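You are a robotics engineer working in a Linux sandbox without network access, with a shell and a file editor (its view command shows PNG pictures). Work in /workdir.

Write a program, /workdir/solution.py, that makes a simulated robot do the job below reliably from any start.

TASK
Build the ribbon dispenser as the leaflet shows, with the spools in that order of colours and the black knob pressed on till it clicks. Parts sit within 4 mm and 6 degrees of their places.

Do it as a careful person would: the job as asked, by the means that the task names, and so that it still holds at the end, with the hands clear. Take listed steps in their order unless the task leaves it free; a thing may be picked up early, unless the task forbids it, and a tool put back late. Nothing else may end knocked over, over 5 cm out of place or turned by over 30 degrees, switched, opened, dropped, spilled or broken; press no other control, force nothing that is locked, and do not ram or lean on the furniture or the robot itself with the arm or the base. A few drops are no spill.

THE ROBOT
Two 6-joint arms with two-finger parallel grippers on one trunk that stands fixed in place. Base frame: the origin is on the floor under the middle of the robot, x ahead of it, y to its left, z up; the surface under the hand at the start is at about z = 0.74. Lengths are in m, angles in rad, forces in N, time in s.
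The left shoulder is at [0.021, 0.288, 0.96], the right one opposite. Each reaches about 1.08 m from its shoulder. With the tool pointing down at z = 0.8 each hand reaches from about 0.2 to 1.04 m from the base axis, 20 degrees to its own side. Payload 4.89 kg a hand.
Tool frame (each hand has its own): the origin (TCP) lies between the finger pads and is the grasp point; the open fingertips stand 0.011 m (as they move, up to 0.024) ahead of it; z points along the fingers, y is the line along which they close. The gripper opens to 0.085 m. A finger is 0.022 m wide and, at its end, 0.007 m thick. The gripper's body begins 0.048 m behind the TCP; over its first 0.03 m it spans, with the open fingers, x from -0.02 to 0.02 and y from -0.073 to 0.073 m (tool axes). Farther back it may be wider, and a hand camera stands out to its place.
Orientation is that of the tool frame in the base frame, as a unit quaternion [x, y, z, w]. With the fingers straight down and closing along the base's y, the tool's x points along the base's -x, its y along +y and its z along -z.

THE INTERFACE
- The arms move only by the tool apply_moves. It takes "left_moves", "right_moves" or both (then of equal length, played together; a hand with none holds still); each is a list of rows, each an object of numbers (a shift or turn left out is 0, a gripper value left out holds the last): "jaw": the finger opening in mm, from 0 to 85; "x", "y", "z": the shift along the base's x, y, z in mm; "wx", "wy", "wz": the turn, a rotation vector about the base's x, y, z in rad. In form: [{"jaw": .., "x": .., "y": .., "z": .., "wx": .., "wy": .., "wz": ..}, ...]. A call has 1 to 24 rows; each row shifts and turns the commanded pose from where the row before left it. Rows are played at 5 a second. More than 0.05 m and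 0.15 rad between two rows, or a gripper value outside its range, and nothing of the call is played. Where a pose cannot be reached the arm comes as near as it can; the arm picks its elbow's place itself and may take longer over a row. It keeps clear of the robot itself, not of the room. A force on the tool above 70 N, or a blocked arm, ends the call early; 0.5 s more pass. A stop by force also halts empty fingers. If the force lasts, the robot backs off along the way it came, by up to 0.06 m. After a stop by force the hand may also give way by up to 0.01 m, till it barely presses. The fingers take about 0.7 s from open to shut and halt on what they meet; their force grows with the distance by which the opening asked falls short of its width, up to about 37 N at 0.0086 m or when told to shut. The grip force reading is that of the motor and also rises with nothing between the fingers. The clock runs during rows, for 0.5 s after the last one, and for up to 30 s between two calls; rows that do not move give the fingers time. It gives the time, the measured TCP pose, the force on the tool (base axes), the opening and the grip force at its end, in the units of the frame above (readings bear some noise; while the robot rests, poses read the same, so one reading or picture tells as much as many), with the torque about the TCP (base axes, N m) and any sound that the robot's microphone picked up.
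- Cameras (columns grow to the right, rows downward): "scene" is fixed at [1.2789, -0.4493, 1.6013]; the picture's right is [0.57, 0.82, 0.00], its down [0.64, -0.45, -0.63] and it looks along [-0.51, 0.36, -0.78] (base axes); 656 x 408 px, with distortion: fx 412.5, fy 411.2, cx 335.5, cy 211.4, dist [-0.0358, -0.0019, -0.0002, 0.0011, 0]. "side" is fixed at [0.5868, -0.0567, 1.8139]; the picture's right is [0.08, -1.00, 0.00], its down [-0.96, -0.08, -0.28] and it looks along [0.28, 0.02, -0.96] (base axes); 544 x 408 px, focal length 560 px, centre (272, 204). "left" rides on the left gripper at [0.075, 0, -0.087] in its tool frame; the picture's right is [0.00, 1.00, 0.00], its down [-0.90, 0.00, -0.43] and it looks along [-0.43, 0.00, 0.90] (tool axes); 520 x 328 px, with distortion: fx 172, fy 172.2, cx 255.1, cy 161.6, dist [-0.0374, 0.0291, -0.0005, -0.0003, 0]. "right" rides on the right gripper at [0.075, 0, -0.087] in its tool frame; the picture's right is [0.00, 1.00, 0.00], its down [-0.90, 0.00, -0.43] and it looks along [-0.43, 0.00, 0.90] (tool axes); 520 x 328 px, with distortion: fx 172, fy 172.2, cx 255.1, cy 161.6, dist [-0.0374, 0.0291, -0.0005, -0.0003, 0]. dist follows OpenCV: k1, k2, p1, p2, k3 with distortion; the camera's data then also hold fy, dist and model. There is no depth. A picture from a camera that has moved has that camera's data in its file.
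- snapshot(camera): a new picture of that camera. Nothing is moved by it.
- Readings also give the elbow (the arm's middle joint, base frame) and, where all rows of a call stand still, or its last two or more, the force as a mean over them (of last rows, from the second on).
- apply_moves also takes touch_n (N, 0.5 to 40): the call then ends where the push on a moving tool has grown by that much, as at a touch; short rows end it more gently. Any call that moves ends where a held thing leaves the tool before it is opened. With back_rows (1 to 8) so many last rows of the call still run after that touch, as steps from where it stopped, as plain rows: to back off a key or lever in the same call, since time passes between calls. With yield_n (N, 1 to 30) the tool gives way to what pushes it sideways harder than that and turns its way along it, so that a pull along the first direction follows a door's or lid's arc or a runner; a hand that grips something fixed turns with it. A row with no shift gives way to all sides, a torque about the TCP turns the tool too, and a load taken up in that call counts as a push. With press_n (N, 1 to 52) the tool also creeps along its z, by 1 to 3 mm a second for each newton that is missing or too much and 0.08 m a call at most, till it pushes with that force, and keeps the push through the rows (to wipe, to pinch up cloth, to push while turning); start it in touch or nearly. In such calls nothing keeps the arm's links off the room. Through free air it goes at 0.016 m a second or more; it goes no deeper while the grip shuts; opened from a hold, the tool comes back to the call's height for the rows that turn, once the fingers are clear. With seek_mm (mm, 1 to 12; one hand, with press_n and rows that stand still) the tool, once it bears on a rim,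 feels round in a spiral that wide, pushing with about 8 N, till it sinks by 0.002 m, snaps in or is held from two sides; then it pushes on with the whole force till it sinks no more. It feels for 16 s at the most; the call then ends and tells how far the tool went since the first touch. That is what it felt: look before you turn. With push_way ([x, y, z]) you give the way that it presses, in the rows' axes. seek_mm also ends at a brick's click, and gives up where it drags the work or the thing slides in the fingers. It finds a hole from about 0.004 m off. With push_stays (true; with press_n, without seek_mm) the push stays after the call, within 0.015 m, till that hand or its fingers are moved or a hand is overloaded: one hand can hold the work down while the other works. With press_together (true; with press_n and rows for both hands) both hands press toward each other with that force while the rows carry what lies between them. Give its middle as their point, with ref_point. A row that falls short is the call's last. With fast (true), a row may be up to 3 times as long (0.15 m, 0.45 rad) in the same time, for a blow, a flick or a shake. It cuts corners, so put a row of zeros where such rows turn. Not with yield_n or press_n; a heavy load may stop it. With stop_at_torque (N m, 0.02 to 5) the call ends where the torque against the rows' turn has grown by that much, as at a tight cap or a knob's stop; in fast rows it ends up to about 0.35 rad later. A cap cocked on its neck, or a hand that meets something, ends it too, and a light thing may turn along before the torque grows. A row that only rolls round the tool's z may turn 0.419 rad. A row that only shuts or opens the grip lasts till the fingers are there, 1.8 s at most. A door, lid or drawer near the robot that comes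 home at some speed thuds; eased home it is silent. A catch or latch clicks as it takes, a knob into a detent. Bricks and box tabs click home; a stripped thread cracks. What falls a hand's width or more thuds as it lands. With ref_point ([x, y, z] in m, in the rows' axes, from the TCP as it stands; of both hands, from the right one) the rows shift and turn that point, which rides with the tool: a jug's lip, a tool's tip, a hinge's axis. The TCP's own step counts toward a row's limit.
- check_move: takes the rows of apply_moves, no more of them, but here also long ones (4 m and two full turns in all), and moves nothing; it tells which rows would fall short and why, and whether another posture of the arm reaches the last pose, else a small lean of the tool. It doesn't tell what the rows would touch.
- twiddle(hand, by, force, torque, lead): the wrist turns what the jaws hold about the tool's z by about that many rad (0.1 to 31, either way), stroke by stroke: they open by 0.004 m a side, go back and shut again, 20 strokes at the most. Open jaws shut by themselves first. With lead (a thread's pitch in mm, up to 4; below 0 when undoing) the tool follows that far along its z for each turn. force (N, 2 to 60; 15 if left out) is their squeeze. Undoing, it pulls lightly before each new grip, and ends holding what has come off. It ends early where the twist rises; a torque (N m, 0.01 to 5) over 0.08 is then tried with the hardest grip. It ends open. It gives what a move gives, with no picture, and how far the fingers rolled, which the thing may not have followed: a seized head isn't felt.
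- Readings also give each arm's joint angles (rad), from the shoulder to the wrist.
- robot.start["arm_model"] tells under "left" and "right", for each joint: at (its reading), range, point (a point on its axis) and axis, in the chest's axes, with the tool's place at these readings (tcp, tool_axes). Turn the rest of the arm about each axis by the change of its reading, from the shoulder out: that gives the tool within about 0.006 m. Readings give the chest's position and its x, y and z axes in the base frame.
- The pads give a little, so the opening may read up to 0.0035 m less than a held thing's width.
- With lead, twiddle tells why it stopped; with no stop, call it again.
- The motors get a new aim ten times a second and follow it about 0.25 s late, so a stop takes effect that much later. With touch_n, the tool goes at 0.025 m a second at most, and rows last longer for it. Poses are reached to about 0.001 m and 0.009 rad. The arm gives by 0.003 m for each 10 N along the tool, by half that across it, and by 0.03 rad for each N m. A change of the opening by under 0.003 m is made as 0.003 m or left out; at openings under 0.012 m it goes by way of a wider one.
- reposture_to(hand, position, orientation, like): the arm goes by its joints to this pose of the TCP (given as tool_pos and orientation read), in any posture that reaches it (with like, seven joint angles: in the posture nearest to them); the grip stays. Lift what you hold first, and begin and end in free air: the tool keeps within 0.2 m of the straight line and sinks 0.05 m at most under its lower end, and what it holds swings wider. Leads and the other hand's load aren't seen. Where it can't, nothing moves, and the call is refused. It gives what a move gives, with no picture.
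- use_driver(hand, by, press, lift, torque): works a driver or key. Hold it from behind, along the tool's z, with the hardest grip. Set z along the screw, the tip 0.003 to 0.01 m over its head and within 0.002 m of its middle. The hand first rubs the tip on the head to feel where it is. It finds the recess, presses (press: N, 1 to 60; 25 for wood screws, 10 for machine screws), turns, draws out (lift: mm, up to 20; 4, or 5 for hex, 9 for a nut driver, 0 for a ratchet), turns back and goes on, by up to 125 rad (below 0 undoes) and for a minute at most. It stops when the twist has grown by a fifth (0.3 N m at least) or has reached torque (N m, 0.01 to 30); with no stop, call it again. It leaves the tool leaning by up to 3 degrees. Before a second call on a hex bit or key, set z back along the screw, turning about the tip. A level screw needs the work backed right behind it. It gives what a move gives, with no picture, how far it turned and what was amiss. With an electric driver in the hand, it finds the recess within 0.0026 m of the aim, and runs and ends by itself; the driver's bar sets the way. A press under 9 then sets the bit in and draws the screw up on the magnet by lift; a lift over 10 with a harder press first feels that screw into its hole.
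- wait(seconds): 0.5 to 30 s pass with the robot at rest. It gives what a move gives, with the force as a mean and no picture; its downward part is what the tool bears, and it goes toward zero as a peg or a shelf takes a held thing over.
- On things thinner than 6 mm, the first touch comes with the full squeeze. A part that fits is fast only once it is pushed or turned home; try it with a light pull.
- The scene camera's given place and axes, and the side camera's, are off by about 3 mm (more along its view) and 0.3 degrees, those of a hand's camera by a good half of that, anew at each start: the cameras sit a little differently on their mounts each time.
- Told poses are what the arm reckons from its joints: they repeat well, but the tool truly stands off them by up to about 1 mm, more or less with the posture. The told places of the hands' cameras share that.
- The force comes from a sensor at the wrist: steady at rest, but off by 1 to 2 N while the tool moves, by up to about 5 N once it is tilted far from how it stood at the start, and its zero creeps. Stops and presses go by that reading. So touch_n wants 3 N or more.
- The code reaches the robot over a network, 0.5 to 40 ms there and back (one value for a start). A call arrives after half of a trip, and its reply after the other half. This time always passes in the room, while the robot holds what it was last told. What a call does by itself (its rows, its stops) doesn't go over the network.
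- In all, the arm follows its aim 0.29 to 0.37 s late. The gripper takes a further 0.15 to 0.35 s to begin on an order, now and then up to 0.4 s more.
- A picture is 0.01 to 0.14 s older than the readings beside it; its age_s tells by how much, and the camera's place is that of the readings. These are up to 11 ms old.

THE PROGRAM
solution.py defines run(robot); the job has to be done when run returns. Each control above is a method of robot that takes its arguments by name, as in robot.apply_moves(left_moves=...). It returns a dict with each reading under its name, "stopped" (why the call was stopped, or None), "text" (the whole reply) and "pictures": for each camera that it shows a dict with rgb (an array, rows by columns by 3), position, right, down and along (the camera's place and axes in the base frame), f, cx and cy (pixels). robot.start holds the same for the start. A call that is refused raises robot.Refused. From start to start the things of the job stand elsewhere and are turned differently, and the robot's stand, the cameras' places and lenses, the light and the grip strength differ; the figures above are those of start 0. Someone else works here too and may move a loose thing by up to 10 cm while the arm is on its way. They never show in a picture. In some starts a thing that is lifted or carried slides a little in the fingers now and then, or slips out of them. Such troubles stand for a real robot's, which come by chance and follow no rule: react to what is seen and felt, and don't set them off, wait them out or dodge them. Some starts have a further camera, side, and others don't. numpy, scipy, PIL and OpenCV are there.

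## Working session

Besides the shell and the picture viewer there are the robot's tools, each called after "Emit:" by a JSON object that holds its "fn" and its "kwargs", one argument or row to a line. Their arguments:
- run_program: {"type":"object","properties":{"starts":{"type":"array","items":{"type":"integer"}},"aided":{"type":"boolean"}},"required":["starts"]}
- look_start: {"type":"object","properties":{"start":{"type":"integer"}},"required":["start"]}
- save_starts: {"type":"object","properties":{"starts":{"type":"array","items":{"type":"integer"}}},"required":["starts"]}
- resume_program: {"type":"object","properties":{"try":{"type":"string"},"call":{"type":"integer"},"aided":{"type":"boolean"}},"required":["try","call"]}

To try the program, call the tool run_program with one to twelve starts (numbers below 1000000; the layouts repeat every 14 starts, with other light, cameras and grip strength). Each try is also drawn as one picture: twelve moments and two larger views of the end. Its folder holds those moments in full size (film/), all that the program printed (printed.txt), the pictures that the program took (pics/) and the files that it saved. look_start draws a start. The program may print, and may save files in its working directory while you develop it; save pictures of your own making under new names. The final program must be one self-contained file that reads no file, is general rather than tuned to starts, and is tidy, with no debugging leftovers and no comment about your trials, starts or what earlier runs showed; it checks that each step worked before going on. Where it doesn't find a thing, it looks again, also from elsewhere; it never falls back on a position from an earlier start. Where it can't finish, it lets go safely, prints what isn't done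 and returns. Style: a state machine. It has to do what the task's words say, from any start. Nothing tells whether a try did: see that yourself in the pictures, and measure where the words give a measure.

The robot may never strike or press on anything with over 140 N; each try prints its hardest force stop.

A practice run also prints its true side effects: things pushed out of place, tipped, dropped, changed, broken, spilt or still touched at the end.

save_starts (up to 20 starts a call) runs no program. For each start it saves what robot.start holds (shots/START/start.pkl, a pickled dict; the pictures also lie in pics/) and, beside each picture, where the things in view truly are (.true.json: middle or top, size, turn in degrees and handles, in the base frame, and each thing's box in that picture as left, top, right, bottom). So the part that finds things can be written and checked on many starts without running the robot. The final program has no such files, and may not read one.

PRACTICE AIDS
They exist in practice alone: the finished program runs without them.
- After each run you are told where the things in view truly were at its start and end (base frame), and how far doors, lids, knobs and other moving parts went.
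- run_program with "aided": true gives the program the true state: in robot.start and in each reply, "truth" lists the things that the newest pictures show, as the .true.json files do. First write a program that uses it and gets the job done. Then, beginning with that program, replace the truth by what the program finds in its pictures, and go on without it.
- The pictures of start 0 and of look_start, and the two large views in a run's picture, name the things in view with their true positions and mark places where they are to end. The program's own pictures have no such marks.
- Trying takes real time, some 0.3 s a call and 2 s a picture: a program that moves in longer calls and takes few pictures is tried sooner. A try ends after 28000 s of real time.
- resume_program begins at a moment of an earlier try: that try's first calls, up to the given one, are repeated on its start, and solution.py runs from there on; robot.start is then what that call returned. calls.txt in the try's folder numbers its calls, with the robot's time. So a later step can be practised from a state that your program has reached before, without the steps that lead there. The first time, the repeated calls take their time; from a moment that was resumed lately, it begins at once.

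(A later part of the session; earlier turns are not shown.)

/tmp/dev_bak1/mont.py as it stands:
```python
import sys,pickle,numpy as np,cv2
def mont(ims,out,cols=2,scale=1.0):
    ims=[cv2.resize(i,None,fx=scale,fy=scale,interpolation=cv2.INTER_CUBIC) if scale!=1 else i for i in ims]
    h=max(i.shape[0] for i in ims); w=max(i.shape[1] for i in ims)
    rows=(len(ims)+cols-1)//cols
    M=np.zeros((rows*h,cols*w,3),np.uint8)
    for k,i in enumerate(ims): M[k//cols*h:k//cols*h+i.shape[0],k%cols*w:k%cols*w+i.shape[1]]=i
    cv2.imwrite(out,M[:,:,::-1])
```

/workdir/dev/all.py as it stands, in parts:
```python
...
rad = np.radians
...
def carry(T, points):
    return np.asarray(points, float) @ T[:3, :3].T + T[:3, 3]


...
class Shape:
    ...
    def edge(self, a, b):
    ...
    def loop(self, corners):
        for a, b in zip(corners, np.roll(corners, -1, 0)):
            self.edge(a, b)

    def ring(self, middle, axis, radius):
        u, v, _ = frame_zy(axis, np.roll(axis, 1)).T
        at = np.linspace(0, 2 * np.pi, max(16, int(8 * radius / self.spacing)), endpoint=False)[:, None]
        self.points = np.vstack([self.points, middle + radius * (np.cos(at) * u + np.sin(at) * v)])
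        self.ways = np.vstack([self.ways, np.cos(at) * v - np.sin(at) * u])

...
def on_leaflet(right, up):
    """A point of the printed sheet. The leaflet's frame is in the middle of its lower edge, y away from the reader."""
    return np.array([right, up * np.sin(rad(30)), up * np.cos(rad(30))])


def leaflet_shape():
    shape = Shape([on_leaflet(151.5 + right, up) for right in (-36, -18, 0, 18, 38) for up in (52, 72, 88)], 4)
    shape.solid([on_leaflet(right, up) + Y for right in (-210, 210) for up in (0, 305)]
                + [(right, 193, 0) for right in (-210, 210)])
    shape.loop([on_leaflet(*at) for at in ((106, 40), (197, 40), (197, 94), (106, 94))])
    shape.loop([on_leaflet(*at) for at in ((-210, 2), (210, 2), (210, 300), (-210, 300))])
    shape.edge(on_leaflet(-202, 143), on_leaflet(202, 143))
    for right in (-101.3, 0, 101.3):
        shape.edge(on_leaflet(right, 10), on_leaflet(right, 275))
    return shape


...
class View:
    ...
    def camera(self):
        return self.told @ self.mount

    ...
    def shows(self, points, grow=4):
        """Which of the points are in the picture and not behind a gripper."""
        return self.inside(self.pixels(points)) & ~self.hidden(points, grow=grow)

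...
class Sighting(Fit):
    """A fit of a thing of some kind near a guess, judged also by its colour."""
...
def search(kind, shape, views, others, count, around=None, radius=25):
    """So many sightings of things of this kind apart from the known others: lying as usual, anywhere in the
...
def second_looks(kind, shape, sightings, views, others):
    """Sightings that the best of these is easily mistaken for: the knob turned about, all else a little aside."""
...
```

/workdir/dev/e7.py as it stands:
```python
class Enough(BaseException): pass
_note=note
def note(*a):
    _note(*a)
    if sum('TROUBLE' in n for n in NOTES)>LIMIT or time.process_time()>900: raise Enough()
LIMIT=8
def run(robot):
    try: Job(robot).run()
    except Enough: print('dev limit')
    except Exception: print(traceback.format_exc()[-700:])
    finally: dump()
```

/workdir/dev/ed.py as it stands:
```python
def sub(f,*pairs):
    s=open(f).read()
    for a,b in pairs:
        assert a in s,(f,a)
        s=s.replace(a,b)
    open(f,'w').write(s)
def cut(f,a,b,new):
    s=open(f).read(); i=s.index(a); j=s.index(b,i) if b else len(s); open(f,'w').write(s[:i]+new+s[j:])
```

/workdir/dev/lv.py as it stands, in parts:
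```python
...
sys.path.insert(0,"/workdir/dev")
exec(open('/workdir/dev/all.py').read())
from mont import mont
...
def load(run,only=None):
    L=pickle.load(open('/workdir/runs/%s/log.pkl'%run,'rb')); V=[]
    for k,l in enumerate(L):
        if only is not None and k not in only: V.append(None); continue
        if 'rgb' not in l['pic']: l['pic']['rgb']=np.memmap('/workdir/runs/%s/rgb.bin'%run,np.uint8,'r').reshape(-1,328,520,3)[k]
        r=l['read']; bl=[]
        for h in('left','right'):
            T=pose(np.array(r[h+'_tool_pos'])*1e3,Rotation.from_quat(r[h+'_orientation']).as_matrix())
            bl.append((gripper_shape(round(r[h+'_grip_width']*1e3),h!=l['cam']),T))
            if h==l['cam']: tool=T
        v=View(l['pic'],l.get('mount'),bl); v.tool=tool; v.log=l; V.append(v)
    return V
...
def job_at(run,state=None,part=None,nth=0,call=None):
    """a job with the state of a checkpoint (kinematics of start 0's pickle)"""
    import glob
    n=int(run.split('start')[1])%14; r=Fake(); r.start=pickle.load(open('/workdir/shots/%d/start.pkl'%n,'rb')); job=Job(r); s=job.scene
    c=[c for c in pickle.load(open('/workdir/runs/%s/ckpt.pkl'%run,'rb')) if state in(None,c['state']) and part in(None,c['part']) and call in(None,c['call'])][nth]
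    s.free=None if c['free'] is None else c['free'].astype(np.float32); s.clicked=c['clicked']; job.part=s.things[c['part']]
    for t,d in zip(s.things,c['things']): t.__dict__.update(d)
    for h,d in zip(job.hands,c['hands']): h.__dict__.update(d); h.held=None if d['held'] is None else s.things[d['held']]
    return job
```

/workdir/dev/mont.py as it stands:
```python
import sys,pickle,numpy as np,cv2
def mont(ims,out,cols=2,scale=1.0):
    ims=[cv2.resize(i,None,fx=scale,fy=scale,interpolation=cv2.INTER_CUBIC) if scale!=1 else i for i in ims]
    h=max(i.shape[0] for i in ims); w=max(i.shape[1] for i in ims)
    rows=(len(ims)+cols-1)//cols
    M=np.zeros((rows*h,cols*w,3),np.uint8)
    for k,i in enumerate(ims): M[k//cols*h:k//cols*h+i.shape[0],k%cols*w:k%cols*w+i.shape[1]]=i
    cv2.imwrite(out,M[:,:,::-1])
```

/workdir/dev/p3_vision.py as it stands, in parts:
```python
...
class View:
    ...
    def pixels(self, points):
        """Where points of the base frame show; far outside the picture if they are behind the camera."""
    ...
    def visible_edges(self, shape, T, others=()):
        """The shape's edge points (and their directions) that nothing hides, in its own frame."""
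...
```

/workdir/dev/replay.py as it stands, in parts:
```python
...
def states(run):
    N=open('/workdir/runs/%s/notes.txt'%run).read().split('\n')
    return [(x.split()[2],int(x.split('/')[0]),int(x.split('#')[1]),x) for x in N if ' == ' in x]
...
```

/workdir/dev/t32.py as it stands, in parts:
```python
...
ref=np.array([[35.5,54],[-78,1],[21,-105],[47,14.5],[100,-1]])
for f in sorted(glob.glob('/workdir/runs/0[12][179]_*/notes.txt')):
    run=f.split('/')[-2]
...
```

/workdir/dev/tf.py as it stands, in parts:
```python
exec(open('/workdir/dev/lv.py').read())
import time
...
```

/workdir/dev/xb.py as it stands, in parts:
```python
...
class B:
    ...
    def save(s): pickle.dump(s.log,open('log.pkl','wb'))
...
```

```bash
cd /workdir/dev; sed -n 125,175p p3_vision.py; sed -n 1,25p p5_find.py; cat > /tmp/b1.py <<'E'
from lv import *
V=load('032_start162',only=[21,22,30,31])
s=leaflet_shape()
job=job_at('032_start162',state='READ_LEAFLET')
T=job.scene.leaflet.pose
print(T)
ims=[]
for k in (21,22,30,31):
    v=V[k]
    im=cv2.resize(v.rgb,None,fx=1.6,fy=1.6,interpolation=cv2.INTER_CUBIC)
    for p in v.pixels(carry(T,v.visible_edges(s,T)[0])): cv2.circle(im,tuple(np.round(((p+.5)*1.6-.5)*16).astype(int)),10,(0,255,255),-1,cv2.LINE_AA,4)
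    ims.append(im)
mont(ims,'/tmp/m.png',2)
E
./py /tmp/b1.py
```

```text
class Fit:
    """A shape's pose fitted to the edges in some views; with free_mount also the mount of their camera.

    slack is how far (mm, rad; along `axes` and about them at `pivot`) the pose may lie from the guess. share is
    the part of the edges that match, and weakest the same for those that fix the least supported direction."""

    def __init__(self, shape, guess, views, slack, reaches=(5, 3, 2, 1.5), others=(), axes=np.eye(3),
                 pivot=None, free_mount=False):
        self.pose = guess.copy()
        pivot = guess[:3, 3] if pivot is None else pivot
        hinge = carry(inv(guess), pivot)
        spin = np.kron(np.eye(2), axes)
        prior = np.zeros((12, 12))
        prior[:6, :6] = spin @ np.diag(1 / np.square(slack)) @ spin.T
        prior[6:, 6:] = np.diag(1 / np.square([2, 2, 2, .004, .004, .004]))
        size = 12 if free_mount else 6
        for reach in reaches:
            edges = [view.visible_edges(shape, self.pose, others) for view in views]
            for _ in range(3):
                about, mount = carry(self.pose, hinge), views[0].mount
                rows, misses, weights = self._terms(views, edges, reach, about)
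                off = np.r_[about - pivot, turn_of(self.pose @ inv(guess)),
                            mount[:3, 3], turn_of(mount)]
                normal = ((rows.T * weights) @ rows + prior)[:size, :size]
                step = np.linalg.solve(normal, ((rows.T * weights) @ misses - prior @ off)[:size])
                self.pose = pose(about + step[:3], turn(step[3:6])) @ shifted(self.pose, -about)
                if free_mount:
                    mount[:] = mount @ pose(step[6:9], turn(step[9:]))
        rows, misses, _ = self._terms(views, edges, 2, pivot)
        good, pulls = (np.abs(misses) < 0.8) & (self.strength > 0.045), rows[:, :3]
        self.count, self.tried = int(good.sum()), len(good)
        self.share = self.count / max(self.tried, 1)
        self.last_share = good[-len(edges[-1][0]):].mean() if len(edges[-1][0]) > 40 else self.share
        self.weakest = eigvalsh(pulls[good].T @ pulls[good] + self.share * np.eye(3), pulls.T @ pulls + np.eye(3))[0]

    def _terms(self, views, edges, reach, about):
        rows, misses, strengths = [np.zeros((0, 12))], [np.zeros(0)], [np.zeros(0)]
        for view, (points, ways) in zip(views, edges):
            if len(points):
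                points, ways = carry(self.pose, points), ways @ self.pose[:3, :3].T
                normal, miss, strength = view.match(points, ways, reach)
                at = view.pixels(points)
                pull = np.stack([((view.pixels(points + 0.1 * e) - at) * normal).sum(1) * 10 for e in (X, Y, Z)], 1)
                local, lens = pull @ view.camera[:3, :3], carry(inv(view.camera), points)
                rows.append(np.hstack([pull, np.cross(points - about, pull),
                                       -local, -np.cross(lens, local)]))
                misses.append(miss)
                strengths.append(strength)
        misses, self.strength = np.concatenate(misses), np.concatenate(strengths)
        trust = np.clip((self.strength - 0.025) / 0.12, 0, 1)
        return np.vstack(rows), misses, trust / (1 + (misses / (0.3 * reach)) ** 2)
# ---------------------------------------------------------------- finding things

SIGHT_RANGE = 480.0       # farther than this a hand camera shows too little


def looks_like(kind, colour):
    """Which of the colours (as in View.colour) a thing of this kind can have."""
    red, blue, light = np.moveaxis(colour, -1, 0)
    vivid, hue = np.hypot(red, blue), np.degrees(np.arctan2(-blue, red))
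    if kind == "table":
        return (vivid < 0.11) & (light > -0.42)
    if kind == "knob":
        return (vivid < 0.22) & (light < -0.3)
    if kind == "spool":
        pale_pink = (vivid > 0.13) & (hue > -75) & (hue < 0) & (light > -0.3)
        return pale_pink | ((vivid > 0.27) & ((hue < 25) | (hue > 71)))
    if kind in ("leaflet", "vivid"):
        return vivid > 0.17
    return (vivid > 0.16) & (hue > 28) & (hue < (100 if kind == "bar" else 78))


def stances(kind, shape, anyhow):
    """The poses, over the origin, in which a thing may lie: as it rests on a flat top, or else leaning anyhow."""
    def slopes(*degrees):
        return [turn(Y * rad(angle)) @ Z for angle in degrees]
[[  -0.2    1.    -0.  1006.3]
 [  -1.    -0.2    0.    65.7]
 [   0.     0.     1.   740.8]
 [   0.     0.     0.     1. ]]
```

View /tmp/m.png

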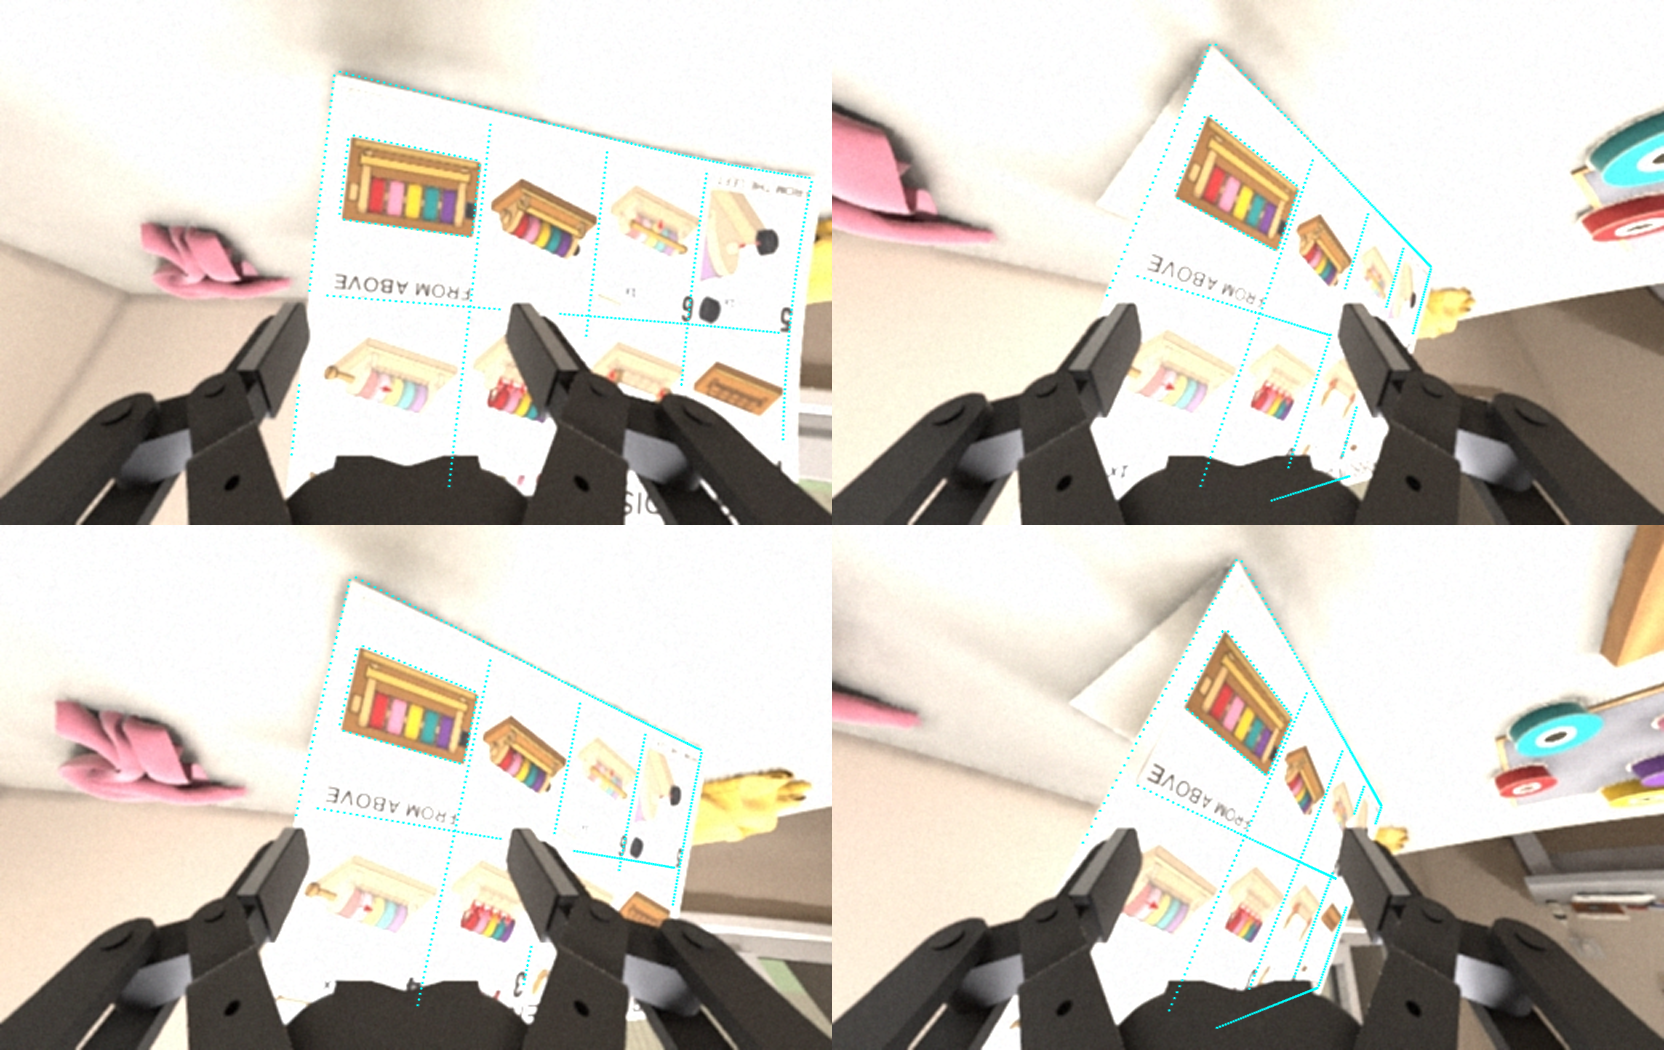

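```bash
cd /workdir/dev; cat > /tmp/b2.py <<'E'
from lv import *
import glob,re,os
def rect(v,T,z=3):
    r,u=np.meshgrid(np.arange(-215,215,1/z),np.arange(305,-5,-1/z))
    P=np.stack([r,u*np.sin(rad(30)),u*np.cos(rad(30))],-1)
    px=v.pixels(carry(T,P.reshape(-1,3))).reshape(*r.shape,2).astype(np.float32)
    return cv2.remap(v.rgb,px[...,0],px[...,1],cv2.INTER_CUBIC), v.shows(carry(T,P[::6,::6].reshape(-1,3))).reshape(P[::6,::6].shape[:2])
acc=0;W=0
for run in sorted(glob.glob('/workdir/runs/03[12]_start*'))[:14]:
    n=open(run+'/notes.txt').read()
    m=re.search(r'confirm leaflet s(\S+) .* v(\d+)',n)
    if not m or float(m.group(1))<0.6: continue
    k=int(m.group(2)); name=os.path.basename(run)
    V=load(name,only=[k-1,k])
    c=[c for c in pickle.load(open(run+'/ckpt.pkl','rb')) if c['things'][4]['colour'] is not None][0]
    T=c['things'][1]['pose']
    for v in V[k-1:k+1]:
        im,ok=rect(v,T)
        ok=cv2.resize(ok.astype(np.float32),im.shape[1::-1])[...,None]
        r,u=np.meshgrid(np.arange(-215,215,1/3),np.arange(305,-5,-1/3))
        P=carry(T,np.stack([r,u*np.sin(rad(30)),u*np.cos(rad(30))],-1).reshape(-1,3))
        d=P-v.camera[:3,3]; dist=np.linalg.norm(d,axis=1); nrm=T[:3,:3]@np.array([0,-np.cos(rad(30)),np.sin(rad(30))])
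        w=((np.abs(d@nrm)/dist/dist**2*1e5)**3).reshape(r.shape)[...,None]*ok
        acc=acc+im*w; W=W+w
    print(name,m.group(1))
im=(acc/np.maximum(W,1e-9)).clip(0,255).astype(np.uint8).copy()
np.save('/tmp/leaf.npy',im)
for r in range(-200,201,50): cv2.putText(im,str(r),(int((r+215)*3)-10,12),0,.4,(255,0,0)); cv2.line(im,(int((r+215)*3),14),(int((r+215)*3),24),(255,0,0))
for u in range(0,301,50): cv2.putText(im,str(u),(0,int((305-u)*3)),0,.4,(255,0,0)); cv2.line(im,(0,int((305-u)*3)),(30,int((305-u)*3)),(255,0,0))
cv2.imwrite('/tmp/m.png',im[...,::-1])
E
./py /tmp/b2.py
```

```text
Traceback (most recent call last):
  File "/tmp/b2.py", line 10, in <module>
    n=open(run+'/notes.txt').read()
      ~~~~^^^^^^^^^^^^^^^^^^
FileNotFoundError: [Errno 2] No such file or directory: '/workdir/runs/031_start149/notes.txt'
```

View /tmp/m.png

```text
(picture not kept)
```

```bash
cd /workdir/dev; sed -i "s#sorted(glob.glob('/workdir/runs/03\[12\]_start\*'))\[:14\]#sorted(glob.glob('/workdir/runs/032_start*'))#" /tmp/b2.py; ./py /tmp/b2.py; ls /workdir/runs/*/log.pkl | cut -d/ -f4 | tr '\n' ' '; df -h /workdir | tail -1; nproc
```

```text
032_start149 0.80
032_start157 0.87
032_start158 0.85
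032_start159 0.86
032_start160 0.83
032_start161 0.84
032_start163 0.81
032_start164 0.85
032_start165 0.87
032_start70 0.81
032_start79 0.80
002_start0 003_start0 004_start0 005_start1 005_start10 005_start13 005_start2 005_start3 005_start4 005_start7 005_start9 006_start0 007_start1 007_start2 007_start3 007_start4 007_start5 007_start6 008_start5 008_start6 008_start7 008_start8 009_start0 009_start1 009_start11 009_start12 009_start3 009_start6 010_start0 010_start3 011_start3 012_start14 012_start15 012_start16 012_start18 012_start19 012_start20 012_start21 012_start22 012_start23 012_start24 013_start14 013_start16 013_start17 013_start18 013_start19 013_start20 013_start22 013_start25 013_start26 013_start27 014_start100 014_start101 014_start102 014_start103 014_start104 014_start105 014_start106 014_start107 014_start108 014_start109 014_start110 014_start111 015_start112 015_start113 015_start114 015_start115 015_start116 015_start117 015_start118 015_start119 015_start120 015_start121 015_start122 015_start123 016_start28 017_start29 017_start30 017_start31 017_start32 017_start33 017_start34 017_start35 017_start36 017_start37 017_start38 017_start39 017_start40 019_start41 019_start49 019_start50 019_start53 019_start54 019_start55 019_start56 019_start57 019_start58 019_start59 019_start60 019_start61 020_start56 020_start59 020_start61 020_start62 020_start65 021_start70 021_start71 021_start72 021_start73 021_start74 021_start75 021_start76 021_start77 021_start78 021_start79 021_start80 021_start81 022_start75 022_start82 022_start83 022_start84 022_start85 022_start86 022_start87 022_start88 022_start89 022_start90 022_start91 022_start92 023_start128 023_start129 023_start130 023_start131 023_start132 023_start93 023_start94 023_start95 023_start96 023_start97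 023_start98 023_start99 024_start133 024_start134 024_start135 024_start136 024_start137 024_start138 024_start139 024_start140 024_start141 024_start142 024_start143 024_start144 028_start149 032_start149 032_start157 032_start158 032_start159 032_start160 032_start161 032_start162 032_start163 032_start164 032_start165 032_start70 032_start79 /dev/vda        252G   19G   63G  24% /
2
```

View /tmp/m.png

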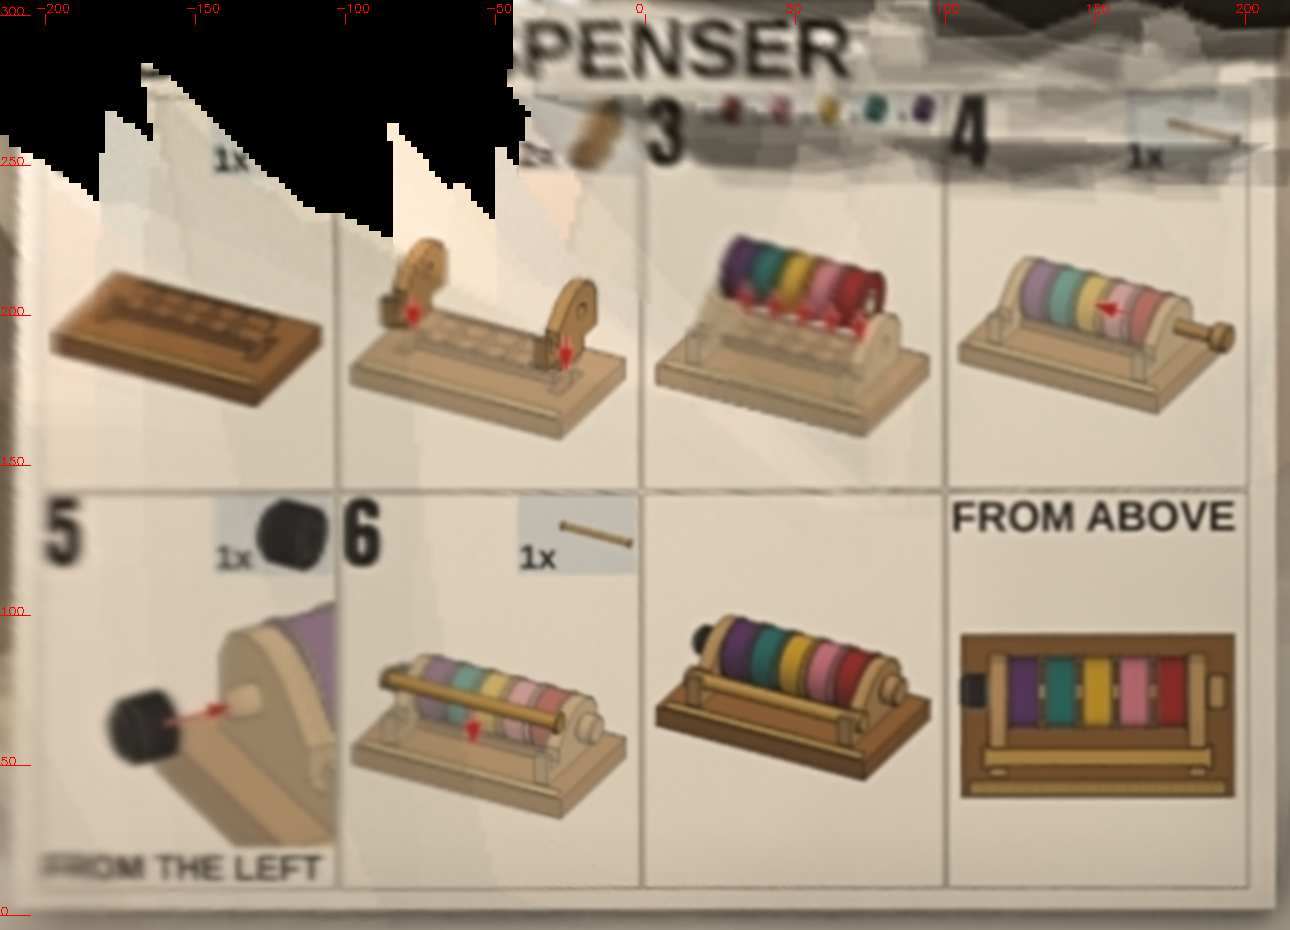

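```bash
cd /workdir/dev; cp -r /workdir/dev/p1_parts.py /tmp/p1_old.py; cp all.py /tmp/all_old.py; cat > /tmp/ed94.py <<'E'
from ed import *
sub('p1_parts.py',('''    shape.loop([on_leaflet(*at) for at in ((106, 40), (197, 40), (197, 94), (106, 94))])
    shape.loop([on_leaflet(*at) for at in ((-210, 2), (210, 2), (210, 300), (-210, 300))])
    shape.edge(on_leaflet(-202, 143), on_leaflet(202, 143))
    for right in (-101.3, 0, 101.3):
        shape.edge(on_leaflet(right, 10), on_leaflet(right, 275))
    return shape
''','''    sheet = ((-210, 2), (210, 2), (210, 300), (-210, 300))
    from_above = ((105.5, 39.5), (196.5, 39.5), (196.5, 93.7), (105.5, 93.7))
    bare_base = ((-198, 196), (-198, 188), (-130, 169.3), (-107.7, 190), (-107.7, 196), (-176, 215))
    finished = ((4, 70), (4, 63.7), (73, 44.7), (95.3, 65.7), (95.3, 71), (80, 87), (29, 100))
    for outline in (sheet, from_above, bare_base, finished):
        shape.loop([on_leaflet(*at) for at in outline])
    for knob in ((-167.3, 62.7), (-117.7, 126.7)):
        shape.ring(on_leaflet(*knob), np.cross(X, on_leaflet(0, 1)), 12)
    return shape
'''))
E
./py /tmp/ed94.py; cat mk.sh; ./mk.sh e7.py; grep -n "def ring" -A12 p0_geom.py; grep -n "def loop" -B10 -A6 p0_geom.py; grep -n "def outline" -A22 p0_geom.py
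cat > /tmp/b3.py <<'E'
import sys,re,os,glob
src=open('/workdir/dev/lv.py').read().replace('/workdir/dev/all.py',sys.argv[1]); exec(src)
runs=[os.path.basename(os.path.dirname(p)) for p in sorted(glob.glob('/workdir/runs/*/log.pkl')) if int(p.split('/')[3][:3])>=14]
runs=[r for r in runs if os.path.exists('/workdir/runs/%s/rgb.bin'%r)]
out={}
for run in runs:
    try:
        n=open('/workdir/runs/%s/notes.txt'%run).read()
        m=re.search(r'confirm leaflet s(\S+) .* v(\d+)',n); k=int(m.group(2))
        C=pickle.load(open('/workdir/runs/%s/ckpt.pkl'%run,'rb'))
        c=[c for c in C if c['state']=='READ_LEAFLET'][0]; T0=c['things'][1]['pose']
        V=load(run,only=[k-1,k])[k-1:k+1]
    except Exception as e: print(run,'skip',e); continue
    s=leaflet_shape()
    S=[Sighting('leaflet',s,T0,V,[],(5,3,2,1.5))]
    for _ in range(2): S+=second_looks('leaflet',s,S,V,[])
    b=max(S,key=lambda x:x.merit)
    at=lambda x: carry(x.pose,on_leaflet(152,75))
    false=[x.share for x in S if x.sound and np.linalg.norm(at(x)-at(b))>4]
    print(run,'s%.2f w%.2f t%.1f false %.2f'%(b.share,b.weakest,b.tint,max(false+[0])),at(b),'bright %.0f'%np.median(V[0].rgb),flush=True)
E
(./py /tmp/b3.py /tmp/all_old.py > /tmp/b3_old.txt 2>&1 &) ; timeout 560 ./py /tmp/b3.py /workdir/dev/all.py > /tmp/b3_new.txt 2>&1; paste /tmp/b3_old.txt /tmp/b3_new.txt | cut -c1-170
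```

```text
#!/bin/bash
cd /workdir/dev; for f in p[0-9]_*.py; do cat $f; echo; echo; done > all.py
cat all.py dev_hooks.py "$@" > ../solution.py
116:    def ring(self, middle, axis, radius):
117-        u, v, _ = frame_zy(axis, np.roll(axis, 1)).T
118-        at = np.linspace(0, 2 * np.pi, max(16, int(8 * radius / self.spacing)), endpoint=False)[:, None]
119-        self.points = np.vstack([self.points, middle + radius * (np.cos(at) * u + np.sin(at) * v)])
120-        self.ways = np.vstack([self.ways, np.cos(at) * v - np.sin(at) * u])
121-
122-    def solid(self, corners):
123-        corners = np.asarray(corners, float)
124-        planes = np.unique(ConvexHull(corners).equations.round(6), axis=0)
125-        self.solids.append((planes, corners))
126-        self.radius = max(self.radius, np.linalg.norm(corners, axis=1).max())
127-
128-    def block(self, low, high):
102-
103-    def edge(self, a, b):
104-        a, b = np.asarray(a, float), np.asarray(b, float)
105-        length = np.linalg.norm(b - a)
106-        count = max(1, int((length - 2) / self.spacing))
107-        margin = min(0.5, 1.2 / length)
108-        share = margin + (1 - 2 * margin) * (np.arange(count) + 0.5) / count
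109-        self.points = np.vstack([self.points, a + share[:, None] * (b - a)])
110-        self.ways = np.vstack([self.ways, np.tile((b - a) / length, (count, 1))])
111-
112:    def loop(self, corners):
113-        for a, b in zip(corners, np.roll(corners, -1, 0)):
114-            self.edge(a, b)
115-
116-    def ring(self, middle, axis, radius):
117-        u, v, _ = frame_zy(axis, np.roll(axis, 1)).T
118-        at = np.linspace(0, 2 * np.pi, max(16, int(8 * radius / self.spacing)), endpoint=False)[:, None]
146:    def outline(self, eye):
147-        """All edge points and their directions, with the barrels' contours as seen from the eye."""
148-        points, ways = [self.points], [self.ways]
149-        for T, z0, z1, radius in self.barrels:
150-            seen_from = carry(inv(T), eye)
151-            reach = np.hypot(*seen_from[:2])
152-            if reach > 1.2 * radius:
153-                heights = np.linspace(z0 + 1.5, z1 - 1.5, max(2, int((z1 - z0) / self.spacing)))[:, None]
154-                for side in (-1, 1):
155-                    flank = radius * heading(bearing(seen_from) + side * np.arccos(radius / reach))
156-                    points.append(carry(T, flank + heights * Z))
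157-                    ways.append(np.tile(T[:3, 2], (len(heights), 1)))
158-        return np.vstack(points), np.vstack(ways)
159-
160-    @cached_property
161-    def aspects(self):
162-        """For each of the SIGHTS, an even sample of the edge points seen from there, and their directions."""
163-        samples = []
164-        for eye in 400 * SIGHTS:
165-            points, ways = self.outline(eye)
166-            seen = np.flatnonzero(~self.hides(eye, points, -0.4))
167-            seen = seen[np.linspace(0, len(seen) - 1, 56).astype(int)] if len(seen) else np.zeros(56, int)
168-            samples.append((points[seen], ways[seen]))
015_start112 s0.82 w0.69 t1.0 false 0.60 [1143.5 -195.8  808.8] bright 91	015_start112 s0.85 w0.68 t1.0 false 0.66 [1143.4 -195.9  809. ] bright 91
015_start113 s0.79 w0.64 t0.9 false 0.50 [1094.1 -178.1  808.5] bright 139	015_start113 s0.86 w0.63 t1.0 false 0.54 [1094.  -178.1  808.7] bright 139
015_start114 s0.81 w0.70 t1.0 false 0.59 [1036.6 -149.8  807. ] bright 170	015_start114 s0.95 w0.92 t1.0 false 0.70 [1036.6 -150.   806.9] bright 170
015_start115 s0.85 w0.78 t1.0 false 0.63 [1004.  -164.7  806.7] bright 143	015_start115 s0.96 w0.95 t0.9 false 0.75 [1003.9 -164.7  807.2] bright 143
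015_start116 s0.78 w0.66 t1.0 false 0.60 [1010.3  -93.8  805.9] bright 149	015_start116 s0.90 w0.87 t1.0 false 0.64 [1010.   -93.8  806.3] bright 149
015_start117 s0.88 w0.86 t1.0 false 0.64 [1075.5 -155.7  807.8] bright 132	015_start117 s0.92 w0.87 t1.0 false 0.69 [1075.5 -156.1  808. ] bright 132
015_start118 s0.81 w0.69 t1.0 false 0.61 [1085.9 -119.8  806.8] bright 127	015_start118 s0.87 w0.64 t1.0 false 0.70 [1085.6 -119.8  807.1] bright 127
015_start119 s0.68 w0.50 t1.0 false 0.00 [1093.  -163.2  806.1] bright 149	015_start119 s0.85 w0.57 t0.9 false 0.43 [1092.5 -163.2  806.6] bright 149
015_start120 s0.85 w0.79 t1.0 false 0.69 [1018.5  -89.1  805.7] bright 155	015_start120 s0.96 w0.87 t1.0 false 0.72 [1018.4  -89.1  806. ] bright 155
015_start121 s0.77 w0.62 t1.0 false 0.56 [1092.2 -113.5  807.2] bright 155	015_start121 s0.85 w0.59 t0.9 false 0.64 [1091.7 -113.5  807.5] bright 155
015_start122 s0.76 w0.61 t1.0 false 0.64 [1044.  -182.6  807.2] bright 166	015_start122 s0.87 w0.86 t1.0 false 0.62 [1044.  -182.6  807.2] bright 166
015_start123 s0.84 w0.73 t1.0 false 0.64 [1077.  -183.2  806.2] bright 142	015_start123 s0.95 w0.93 t1.0 false 0.62 [1076.7 -183.1  806.5] bright 142
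016_start28 s0.69 w0.49 t1.0 false 0.00 [1143.8 -195.4  805.8] bright 114	016_start28 s0.71 w0.53 t1.0 false 0.48 [1143.9 -195.5  806.2] bright 114
017_start29 s0.78 w0.54 t1.0 false 0.49 [1094.3 -178.4  806.5] bright 160	017_start29 s0.83 w0.52 t0.9 false 0.55 [1093.9 -178.4  806.8] bright 160
017_start30 s0.86 w0.79 t1.0 false 0.62 [1035.6 -148.4  806.6] bright 111	017_start30 s0.96 w0.96 t1.0 false 0.71 [1035.3 -148.6  807.2] bright 111
017_start31 s0.82 w0.76 t1.0 false 0.63 [1004.6 -164.7  806.8] bright 157	017_start31 s0.93 w0.90 t1.0 false 0.69 [1004.2 -164.7  807.3] bright 157
017_start32 s0.86 w0.74 t0.9 false 0.66 [1010.4  -93.3  805.5] bright 113	017_start32 s0.96 w0.91 t0.9 false 0.72 [1010.6  -93.4  805.9] bright 113
017_start33 s0.88 w0.81 t1.0 false 0.62 [1075.3 -156.8  806.7] bright 126	017_start33 s0.92 w0.70 t0.9 false 0.64 [1075.  -156.8  807.2] bright 126
017_start34 s0.75 w0.61 t1.0 false 0.51 [1086.5 -119.9  806.5] bright 160	017_start34 s0.87 w0.66 t1.0 false 0.55 [1086.1 -119.8  806.9] bright 160
017_start35 s0.78 w0.57 t1.0 false 0.57 [1092.8 -163.6  805.6] bright 138	017_start35 s0.86 w0.60 t0.9 false 0.58 [1091.9 -163.5  806.3] bright 138
017_start36 s0.82 w0.76 t1.0 false 0.71 [1019.2  -89.4  806.7] bright 136	017_start36 s0.93 w0.79 t1.0 false 0.73 [1018.9  -89.4  807.1] bright 136
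017_start37 s0.79 w0.61 t1.0 false 0.59 [1092.2 -114.6  806.2] bright 130	017_start37 s0.85 w0.59 t1.0 false 0.64 [1091.9 -114.6  806.5] bright 130
017_start38 s0.82 w0.73 t1.0 false 0.64 [1044.2 -183.5  806.2] bright 108	017_start38 s0.96 w0.95 t1.0 false 0.75 [1043.9 -183.5  806.5] bright 108
017_start39 s0.85 w0.81 t1.0 false 0.64 [1076.8 -182.2  806. ] bright 120	017_start39 s0.97 w0.93 t1.0 false 0.71 [1076.5 -182.2  806.5] bright 120
017_start40 s0.85 w0.80 t1.0 false 0.66 [1037.7 -103.6  806. ] bright 137	017_start40 s0.97 w0.93 t1.0 false 0.79 [1037.5 -103.6  806.5] bright 137
019_start41 s0.83 w0.45 t1.0 false 0.59 [1088.6 -279.3  807.5] bright 86	019_start41 s0.93 w0.46 t1.0 false 0.71 [1088.3 -279.3  807.9] bright 86
019_start49 s0.70 w0.51 t1.0 false 0.00 [1092.7 -162.3  805.5] bright 178	019_start49 s0.83 w0.55 t1.0 false 0.00 [1092.5 -162.3  805.8] bright 178
019_start50 s0.78 w0.74 t1.0 false 0.69 [1019.5  -89.3  805.7] bright 115	019_start50 s0.91 w0.72 t1.0 false 0.74 [1019.   -89.2  806.3] bright 115
019_start53 s0.85 w0.81 t1.0 false 0.67 [1077.6 -184.2  806.9] bright 168	019_start53 s0.95 w0.91 t1.0 false 0.75 [1077.4 -184.4  806.9] bright 168
019_start54 s0.81 w0.60 t0.9 false 0.66 [1037.3 -104.3  806. ] bright 125	019_start54 s0.95 w0.91 t1.0 false 0.71 [1037.6 -104.4  805.8] bright 125
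019_start55 s0.90 w0.81 t1.0 false 0.00 [1087.2 -276.   806.2] bright 137	019_start55 s0.94 w0.88 t1.0 false 0.59 [1087.  -276.   806.6] bright 137
019_start56 s0.81 w0.67 t1.0 false 0.56 [1143.3 -194.8  805. ] bright 138	019_start56 s0.86 w0.66 t1.0 false 0.56 [1143.  -194.7  805.4] bright 138
019_start57 s0.82 w0.68 t1.0 false 0.63 [1094.4 -178.4  806. ] bright 128	019_start57 s0.90 w0.69 t0.9 false 0.66 [1093.9 -178.3  806.4] bright 128
019_start58 s0.84 w0.74 t1.0 false 0.63 [1035.9 -149.7  807. ] bright 106	019_start58 s0.93 w0.78 t1.0 false 0.68 [1035.5 -149.6  807.5] bright 106
019_start59 s0.82 w0.79 t1.0 false 0.63 [1004.4 -165.1  806.5] bright 159	019_start59 s0.96 w0.92 t1.0 false 0.70 [1003.9 -165.1  807.1] bright 159
019_start60 s0.80 w0.70 t1.0 false 0.57 [1010.   -94.   804.9] bright 179	019_start60 s0.92 w0.85 t1.0 false 0.64 [1010.   -94.2  805. ] bright 179
019_start61 skip list index out of range	019_start61 skip list index out of range
020_start56 skip 'NoneType' object has no attribute 'group'	020_start56 skip 'NoneType' object has no attribute 'group'
020_start59 skip list index out of range	020_start59 skip list index out of range
020_start61 skip list index out of range	020_start61 skip list index out of range
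020_start62 skip list index out of range	020_start62 skip list index out of range
020_start65 skip list index out of range	020_start65 skip list index out of range
021_start70 s0.79 w0.65 t1.0 false 0.61 [1142.9 -195.6  807. ] bright 157	021_start70 s0.84 w0.65 t1.0 false 0.62 [1142.5 -195.6  807.4] bright 157
021_start71 s0.77 w0.59 t1.0 false 0.60 [1094.4 -179.3  806.6] bright 152	021_start71 s0.84 w0.56 t1.0 false 0.67 [1094.1 -179.3  807. ] bright 152
021_start72 s0.85 w0.74 t1.0 false 0.65 [1036.3 -149.   807.8] bright 114	021_start72 s0.97 w0.95 t1.0 false 0.75 [1036.1 -149.1  808.1] bright 114
021_start73 s0.88 w0.83 t1.0 false 0.65 [1003.9 -165.9  806.5] bright 115	021_start73 s0.97 w0.96 t1.0 false 0.75 [1003.6 -165.9  806.9] bright 115
021_start74 s0.84 w0.77 t1.0 false 0.63 [1010.1  -94.3  806.6] bright 150	021_start74 s0.95 w0.90 t1.0 false 0.74 [1009.8  -94.3  806.8] bright 150
021_start75 s0.84 w0.76 t1.0 false 0.56 [1075.6 -156.1  806.8] bright 184	021_start75 s0.89 w0.63 t0.9 false 0.60 [1075.1 -156.   807.5] bright 184
021_start76 s0.79 w0.64 t1.0 false 0.56 [1085.8 -119.6  806.4] bright 148	021_start76 s0.85 w0.62 t1.0 false 0.67 [1085.5 -119.6  806.6] bright 148
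021_start77 s0.82 w0.68 t1.0 false 0.62 [1093.1 -163.6  806.7] bright 146	021_start77 s0.83 w0.58 t0.9 false 0.66 [1092.4 -163.6  807.3] bright 146
021_start78 s0.82 w0.77 t1.0 false 0.67 [1020.3  -90.1  806.6] bright 102	021_start78 s0.93 w0.82 t0.9 false 0.73 [1020.1  -90.1  806.9] bright 102
021_start79 s0.81 w0.64 t1.0 false 0.62 [1092.4 -115.9  806. ] bright 139	021_start79 s0.87 w0.56 t1.0 false 0.70 [1092.  -116.   806.7] bright 139
021_start80 s0.88 w0.75 t1.0 false 0.71 [1042.7 -186.8  803.2] bright 104	021_start80 s0.95 w0.85 t1.0 false 0.62 [1042.7 -186.8  803.4] bright 104
021_start81 s0.85 w0.78 t1.0 false 0.65 [1078.1 -184.1  807.3] bright 112	021_start81 s0.96 w0.93 t0.9 false 0.77 [1077.6 -184.1  807.9] bright 112
022_start75 s0.86 w0.75 t1.0 false 0.57 [1075.3 -156.1  807.5] bright 177	022_start75 s0.93 w0.83 t1.0 false 0.66 [1075.1 -156.1  807.9] bright 177
022_start82 s0.77 w0.64 t1.0 false 0.59 [1036.7 -103.7  807.2] bright 141	022_start82 s0.90 w0.82 t1.0 false 0.69 [1036.7 -104.   807.5] bright 141
022_start83 s0.88 w0.85 t1.0 false 0.00 [1087.4 -275.7  807.4] bright 120	022_start83 s0.95 w0.84 t0.9 false 0.61 [1087.2 -275.7  807.9] bright 120
022_start84 s0.79 w0.62 t1.0 false 0.54 [1143.3 -195.9  807.4] bright 137	022_start84 s0.84 w0.64 t1.0 false 0.59 [1142.9 -195.9  807.8] bright 137
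022_start85 s0.79 w0.57 t0.9 false 0.54 [1093.7 -178.7  807.3] bright 98	022_start85 s0.83 w0.49 t0.9 false 0.58 [1093.5 -178.8  807.6] bright 98
022_start86 s0.84 w0.80 t1.0 false 0.63 [1035.8 -149.2  807.1] bright 151	022_start86 s0.95 w0.93 t1.0 false 0.69 [1035.3 -149.1  807.6] bright 151
022_start87 s0.85 w0.77 t1.0 false 0.62 [1004.8 -165.3  808.2] bright 136	022_start87 s0.95 w0.85 t0.9 false 0.73 [1004.4 -165.3  808.7] bright 136
022_start88 s0.72 w0.61 t1.0 false 0.64 [1009.2  -94.5  808. ] bright 160	022_start88 s0.89 w0.79 t1.0 false 0.66 [1009.6  -94.7  807.9] bright 160
022_start89 s0.89 w0.89 t1.0 false 0.66 [1075.6 -155.8  805.6] bright 131	022_start89 s0.95 w0.89 t1.0 false 0.73 [1075.5 -156.   805.8] bright 131
022_start90 s0.82 w0.70 t1.0 false 0.62 [1086.3 -118.   806.5] bright 108	022_start90 s0.90 w0.73 t1.0 false 0.72 [1086.1 -118.   806.8] bright 108
022_start91 s0.75 w0.57 t1.0 false 0.57 [1093.8 -162.5  806.7] bright 149	022_start91 s0.85 w0.58 t1.0 false 0.67 [1093.  -162.5  807.3] bright 149
022_start92 s0.79 w0.75 t1.0 false 0.66 [1019.7  -89.4  806.7] bright 131	022_start92 s0.92 w0.78 t1.0 false 0.73 [1019.5  -89.5  807. ] bright 131
023_start128 s0.85 w0.71 t1.0 false 0.64 [1036.2 -150.8  805. ] bright 144	023_start128 s0.96 w0.89 t1.0 false 0.73 [1036.  -151.   805.1] bright 144
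023_start129 s0.85 w0.78 t1.0 false 0.63 [1004.8 -166.2  807. ] bright 147	023_start129 s0.95 w0.93 t1.0 false 0.77 [1004.5 -166.3  807.5] bright 147
023_start130 s0.90 w0.81 t0.9 false 0.00 [1009.1  -91.7  806.8] bright 134	023_start130 s0.96 w0.71 t1.0 false 0.00 [1009.6  -92.2  806.4] bright 134
023_start131 s0.79 w0.52 t1.0 false 0.00 [1074.6 -154.3  808.2] bright 164	023_start131 s0.93 w0.71 t1.0 false 0.59 [1074.7 -154.6  808.4] bright 164
023_start132 s0.80 w0.65 t1.0 false 0.60 [1086.7 -120.3  805.8] bright 123	023_start132 s0.86 w0.61 t1.0 false 0.67 [1086.5 -120.4  806. ] bright 123
023_start93 s0.74 w0.59 t1.0 false 0.53 [1092.  -113.3  806.8] bright 114	023_start93 s0.85 w0.59 t1.0 false 0.60 [1091.4 -113.4  807.1] bright 114
023_start94 s0.86 w0.83 t1.0 false 0.63 [1044.2 -182.8  806.9] bright 153	023_start94 s0.97 w0.93 t1.0 false 0.69 [1043.7 -182.7  807.5] bright 153
023_start95 s0.85 w0.82 t1.0 false 0.66 [1077.2 -183.9  806.2] bright 141	023_start95 s0.96 w0.93 t1.0 false 0.77 [1077.  -183.9  806.5] bright 141
023_start96 s0.87 w0.84 t1.0 false 0.67 [1037.8 -103.1  806.1] bright 143	023_start96 s0.97 w0.94 t1.0 false 0.75 [1037.4 -103.3  806.5] bright 143
023_start97 s0.81 w0.44 t1.0 false 0.00 [1087.9 -274.9  806.2] bright 124	023_start97 s0.93 w0.85 t1.0 false 0.58 [1087.8 -274.9  806.4] bright 124
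023_start98 s0.81 w0.72 t1.0 false 0.61 [1143.5 -197.5  808.1] bright 108	023_start98 s0.83 w0.65 t0.9 false 0.64 [1143.1 -197.5  808.5] bright 108
023_start99 s0.73 w0.61 t1.0 false 0.64 [1090.5 -177.1  811.8] bright 109	023_start99 s0.74 w0.34 t1.0 false 0.67 [1090.6 -176.8  812. ] bright 109
024_start133 s0.79 w0.60 t1.0 false 0.62 [1092.8 -162.8  806. ] bright 127	024_start133 s0.85 w0.55 t0.9 false 0.68 [1092.3 -162.9  806.4] bright 127
024_start134 s0.82 w0.79 t1.0 false 0.70 [1019.5  -89.1  807.1] bright 142	024_start134 s0.95 w0.86 t1.0 false 0.76 [1019.2  -89.1  807.3] bright 142
024_start135 s0.80 w0.69 t1.0 false 0.60 [1092.2 -114.1  806.7] bright 154	024_start135 s0.87 w0.65 t1.0 false 0.69 [1091.9 -114.1  806.9] bright 154
024_start136 s0.85 w0.81 t1.0 false 0.66 [1044.1 -182.8  805.1] bright 149	024_start136 s0.97 w0.93 t1.0 false 0.73 [1043.8 -182.7  805.4] bright 149
024_start137 s0.87 w0.83 t1.0 false 0.67 [1076.  -182.5  805.8] bright 131	024_start137 s0.96 w0.95 t1.0 false 0.76 [1075.7 -182.6  806.1] bright 131
024_start138 s0.85 w0.83 t1.0 false 0.64 [1037.6 -103.4  804.3] bright 127	024_start138 s0.93 w0.91 t1.0 false 0.72 [1037.3 -103.4  805. ] bright 127
024_start139 s0.88 w0.84 t0.9 false 0.00 [1087.5 -275.3  806.9] bright 149	024_start139 s0.94 w0.84 t0.9 false 0.61 [1087.2 -275.3  807.5] bright 149
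024_start140 s0.79 w0.63 t0.9 false 0.54 [1142.7 -195.5  806.7] bright 153	024_start140 s0.82 w0.65 t1.0 false 0.59 [1142.8 -195.6  806.8] bright 153
024_start141 s0.81 w0.67 t1.0 false 0.62 [1094.  -178.4  807.4] bright 111	024_start141 s0.88 w0.67 t1.0 false 0.69 [1093.7 -178.5  807.6] bright 111
024_start142 s0.88 w0.84 t1.0 false 0.67 [1036.4 -149.   806.5] bright 148	024_start142 s0.97 w0.96 t1.0 false 0.77 [1036.1 -149.   806.9] bright 148
024_start143 s0.83 w0.67 t0.9 false 0.63 [1003.8 -166.5  808.9] bright 139	024_start143 s0.93 w0.87 t0.9 false 0.73 [1004.3 -166.6  808.7] bright 139
024_start144 s0.89 w0.86 t1.0 false 0.62 [1010.6  -94.5  806.9] bright 144	024_start144 s0.96 w0.94 t0.9 false 0.74 [1010.   -94.5  807.8] bright 144
	028_start149 s0.83 w0.54 t1.0 false 0.68 [1092.  -114.6  807.7] bright 131
	032_start149 s0.86 w0.64 t1.0 false 0.69 [1091.9 -114.3  807.3] bright 138
	032_start157 s0.97 w0.95 t0.9 false 0.77 [1003.2 -165.3  807. ] bright 140
	032_start158 s0.94 w0.89 t1.0 false 0.70 [1009.7  -93.5  806.8] bright 134
	032_start159 s0.95 w0.90 t1.0 false 0.69 [1075.  -156.7  807.4] bright 129
	032_start160 s0.90 w0.73 t1.0 false 0.71 [1085.7 -119.8  805.3] bright 143
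	032_start161 s0.91 w0.77 t0.9 false 0.69 [1092.7 -162.6  807.4] bright 155
	032_start162 s0.63 w0.44 t1.0 false 0.00 [1019.3  -90.4  805.9] bright 250
	032_start163 s0.86 w0.64 t1.0 false 0.68 [1092.  -114.7  808.3] bright 97
	032_start164 s0.92 w0.81 t1.0 false 0.74 [1044.9 -184.5  806.6] bright 149
	032_start165 s0.96 w0.94 t1.0 false 0.74 [1076.9 -183.9  806.4] bright 134
	032_start70 s0.85 w0.59 t1.0 false 0.66 [1142.5 -195.5  808.4] bright 136
	032_start79 s0.88 w0.63 t1.0 false 0.71 [1092.  -115.9  806.7] bright 146
```

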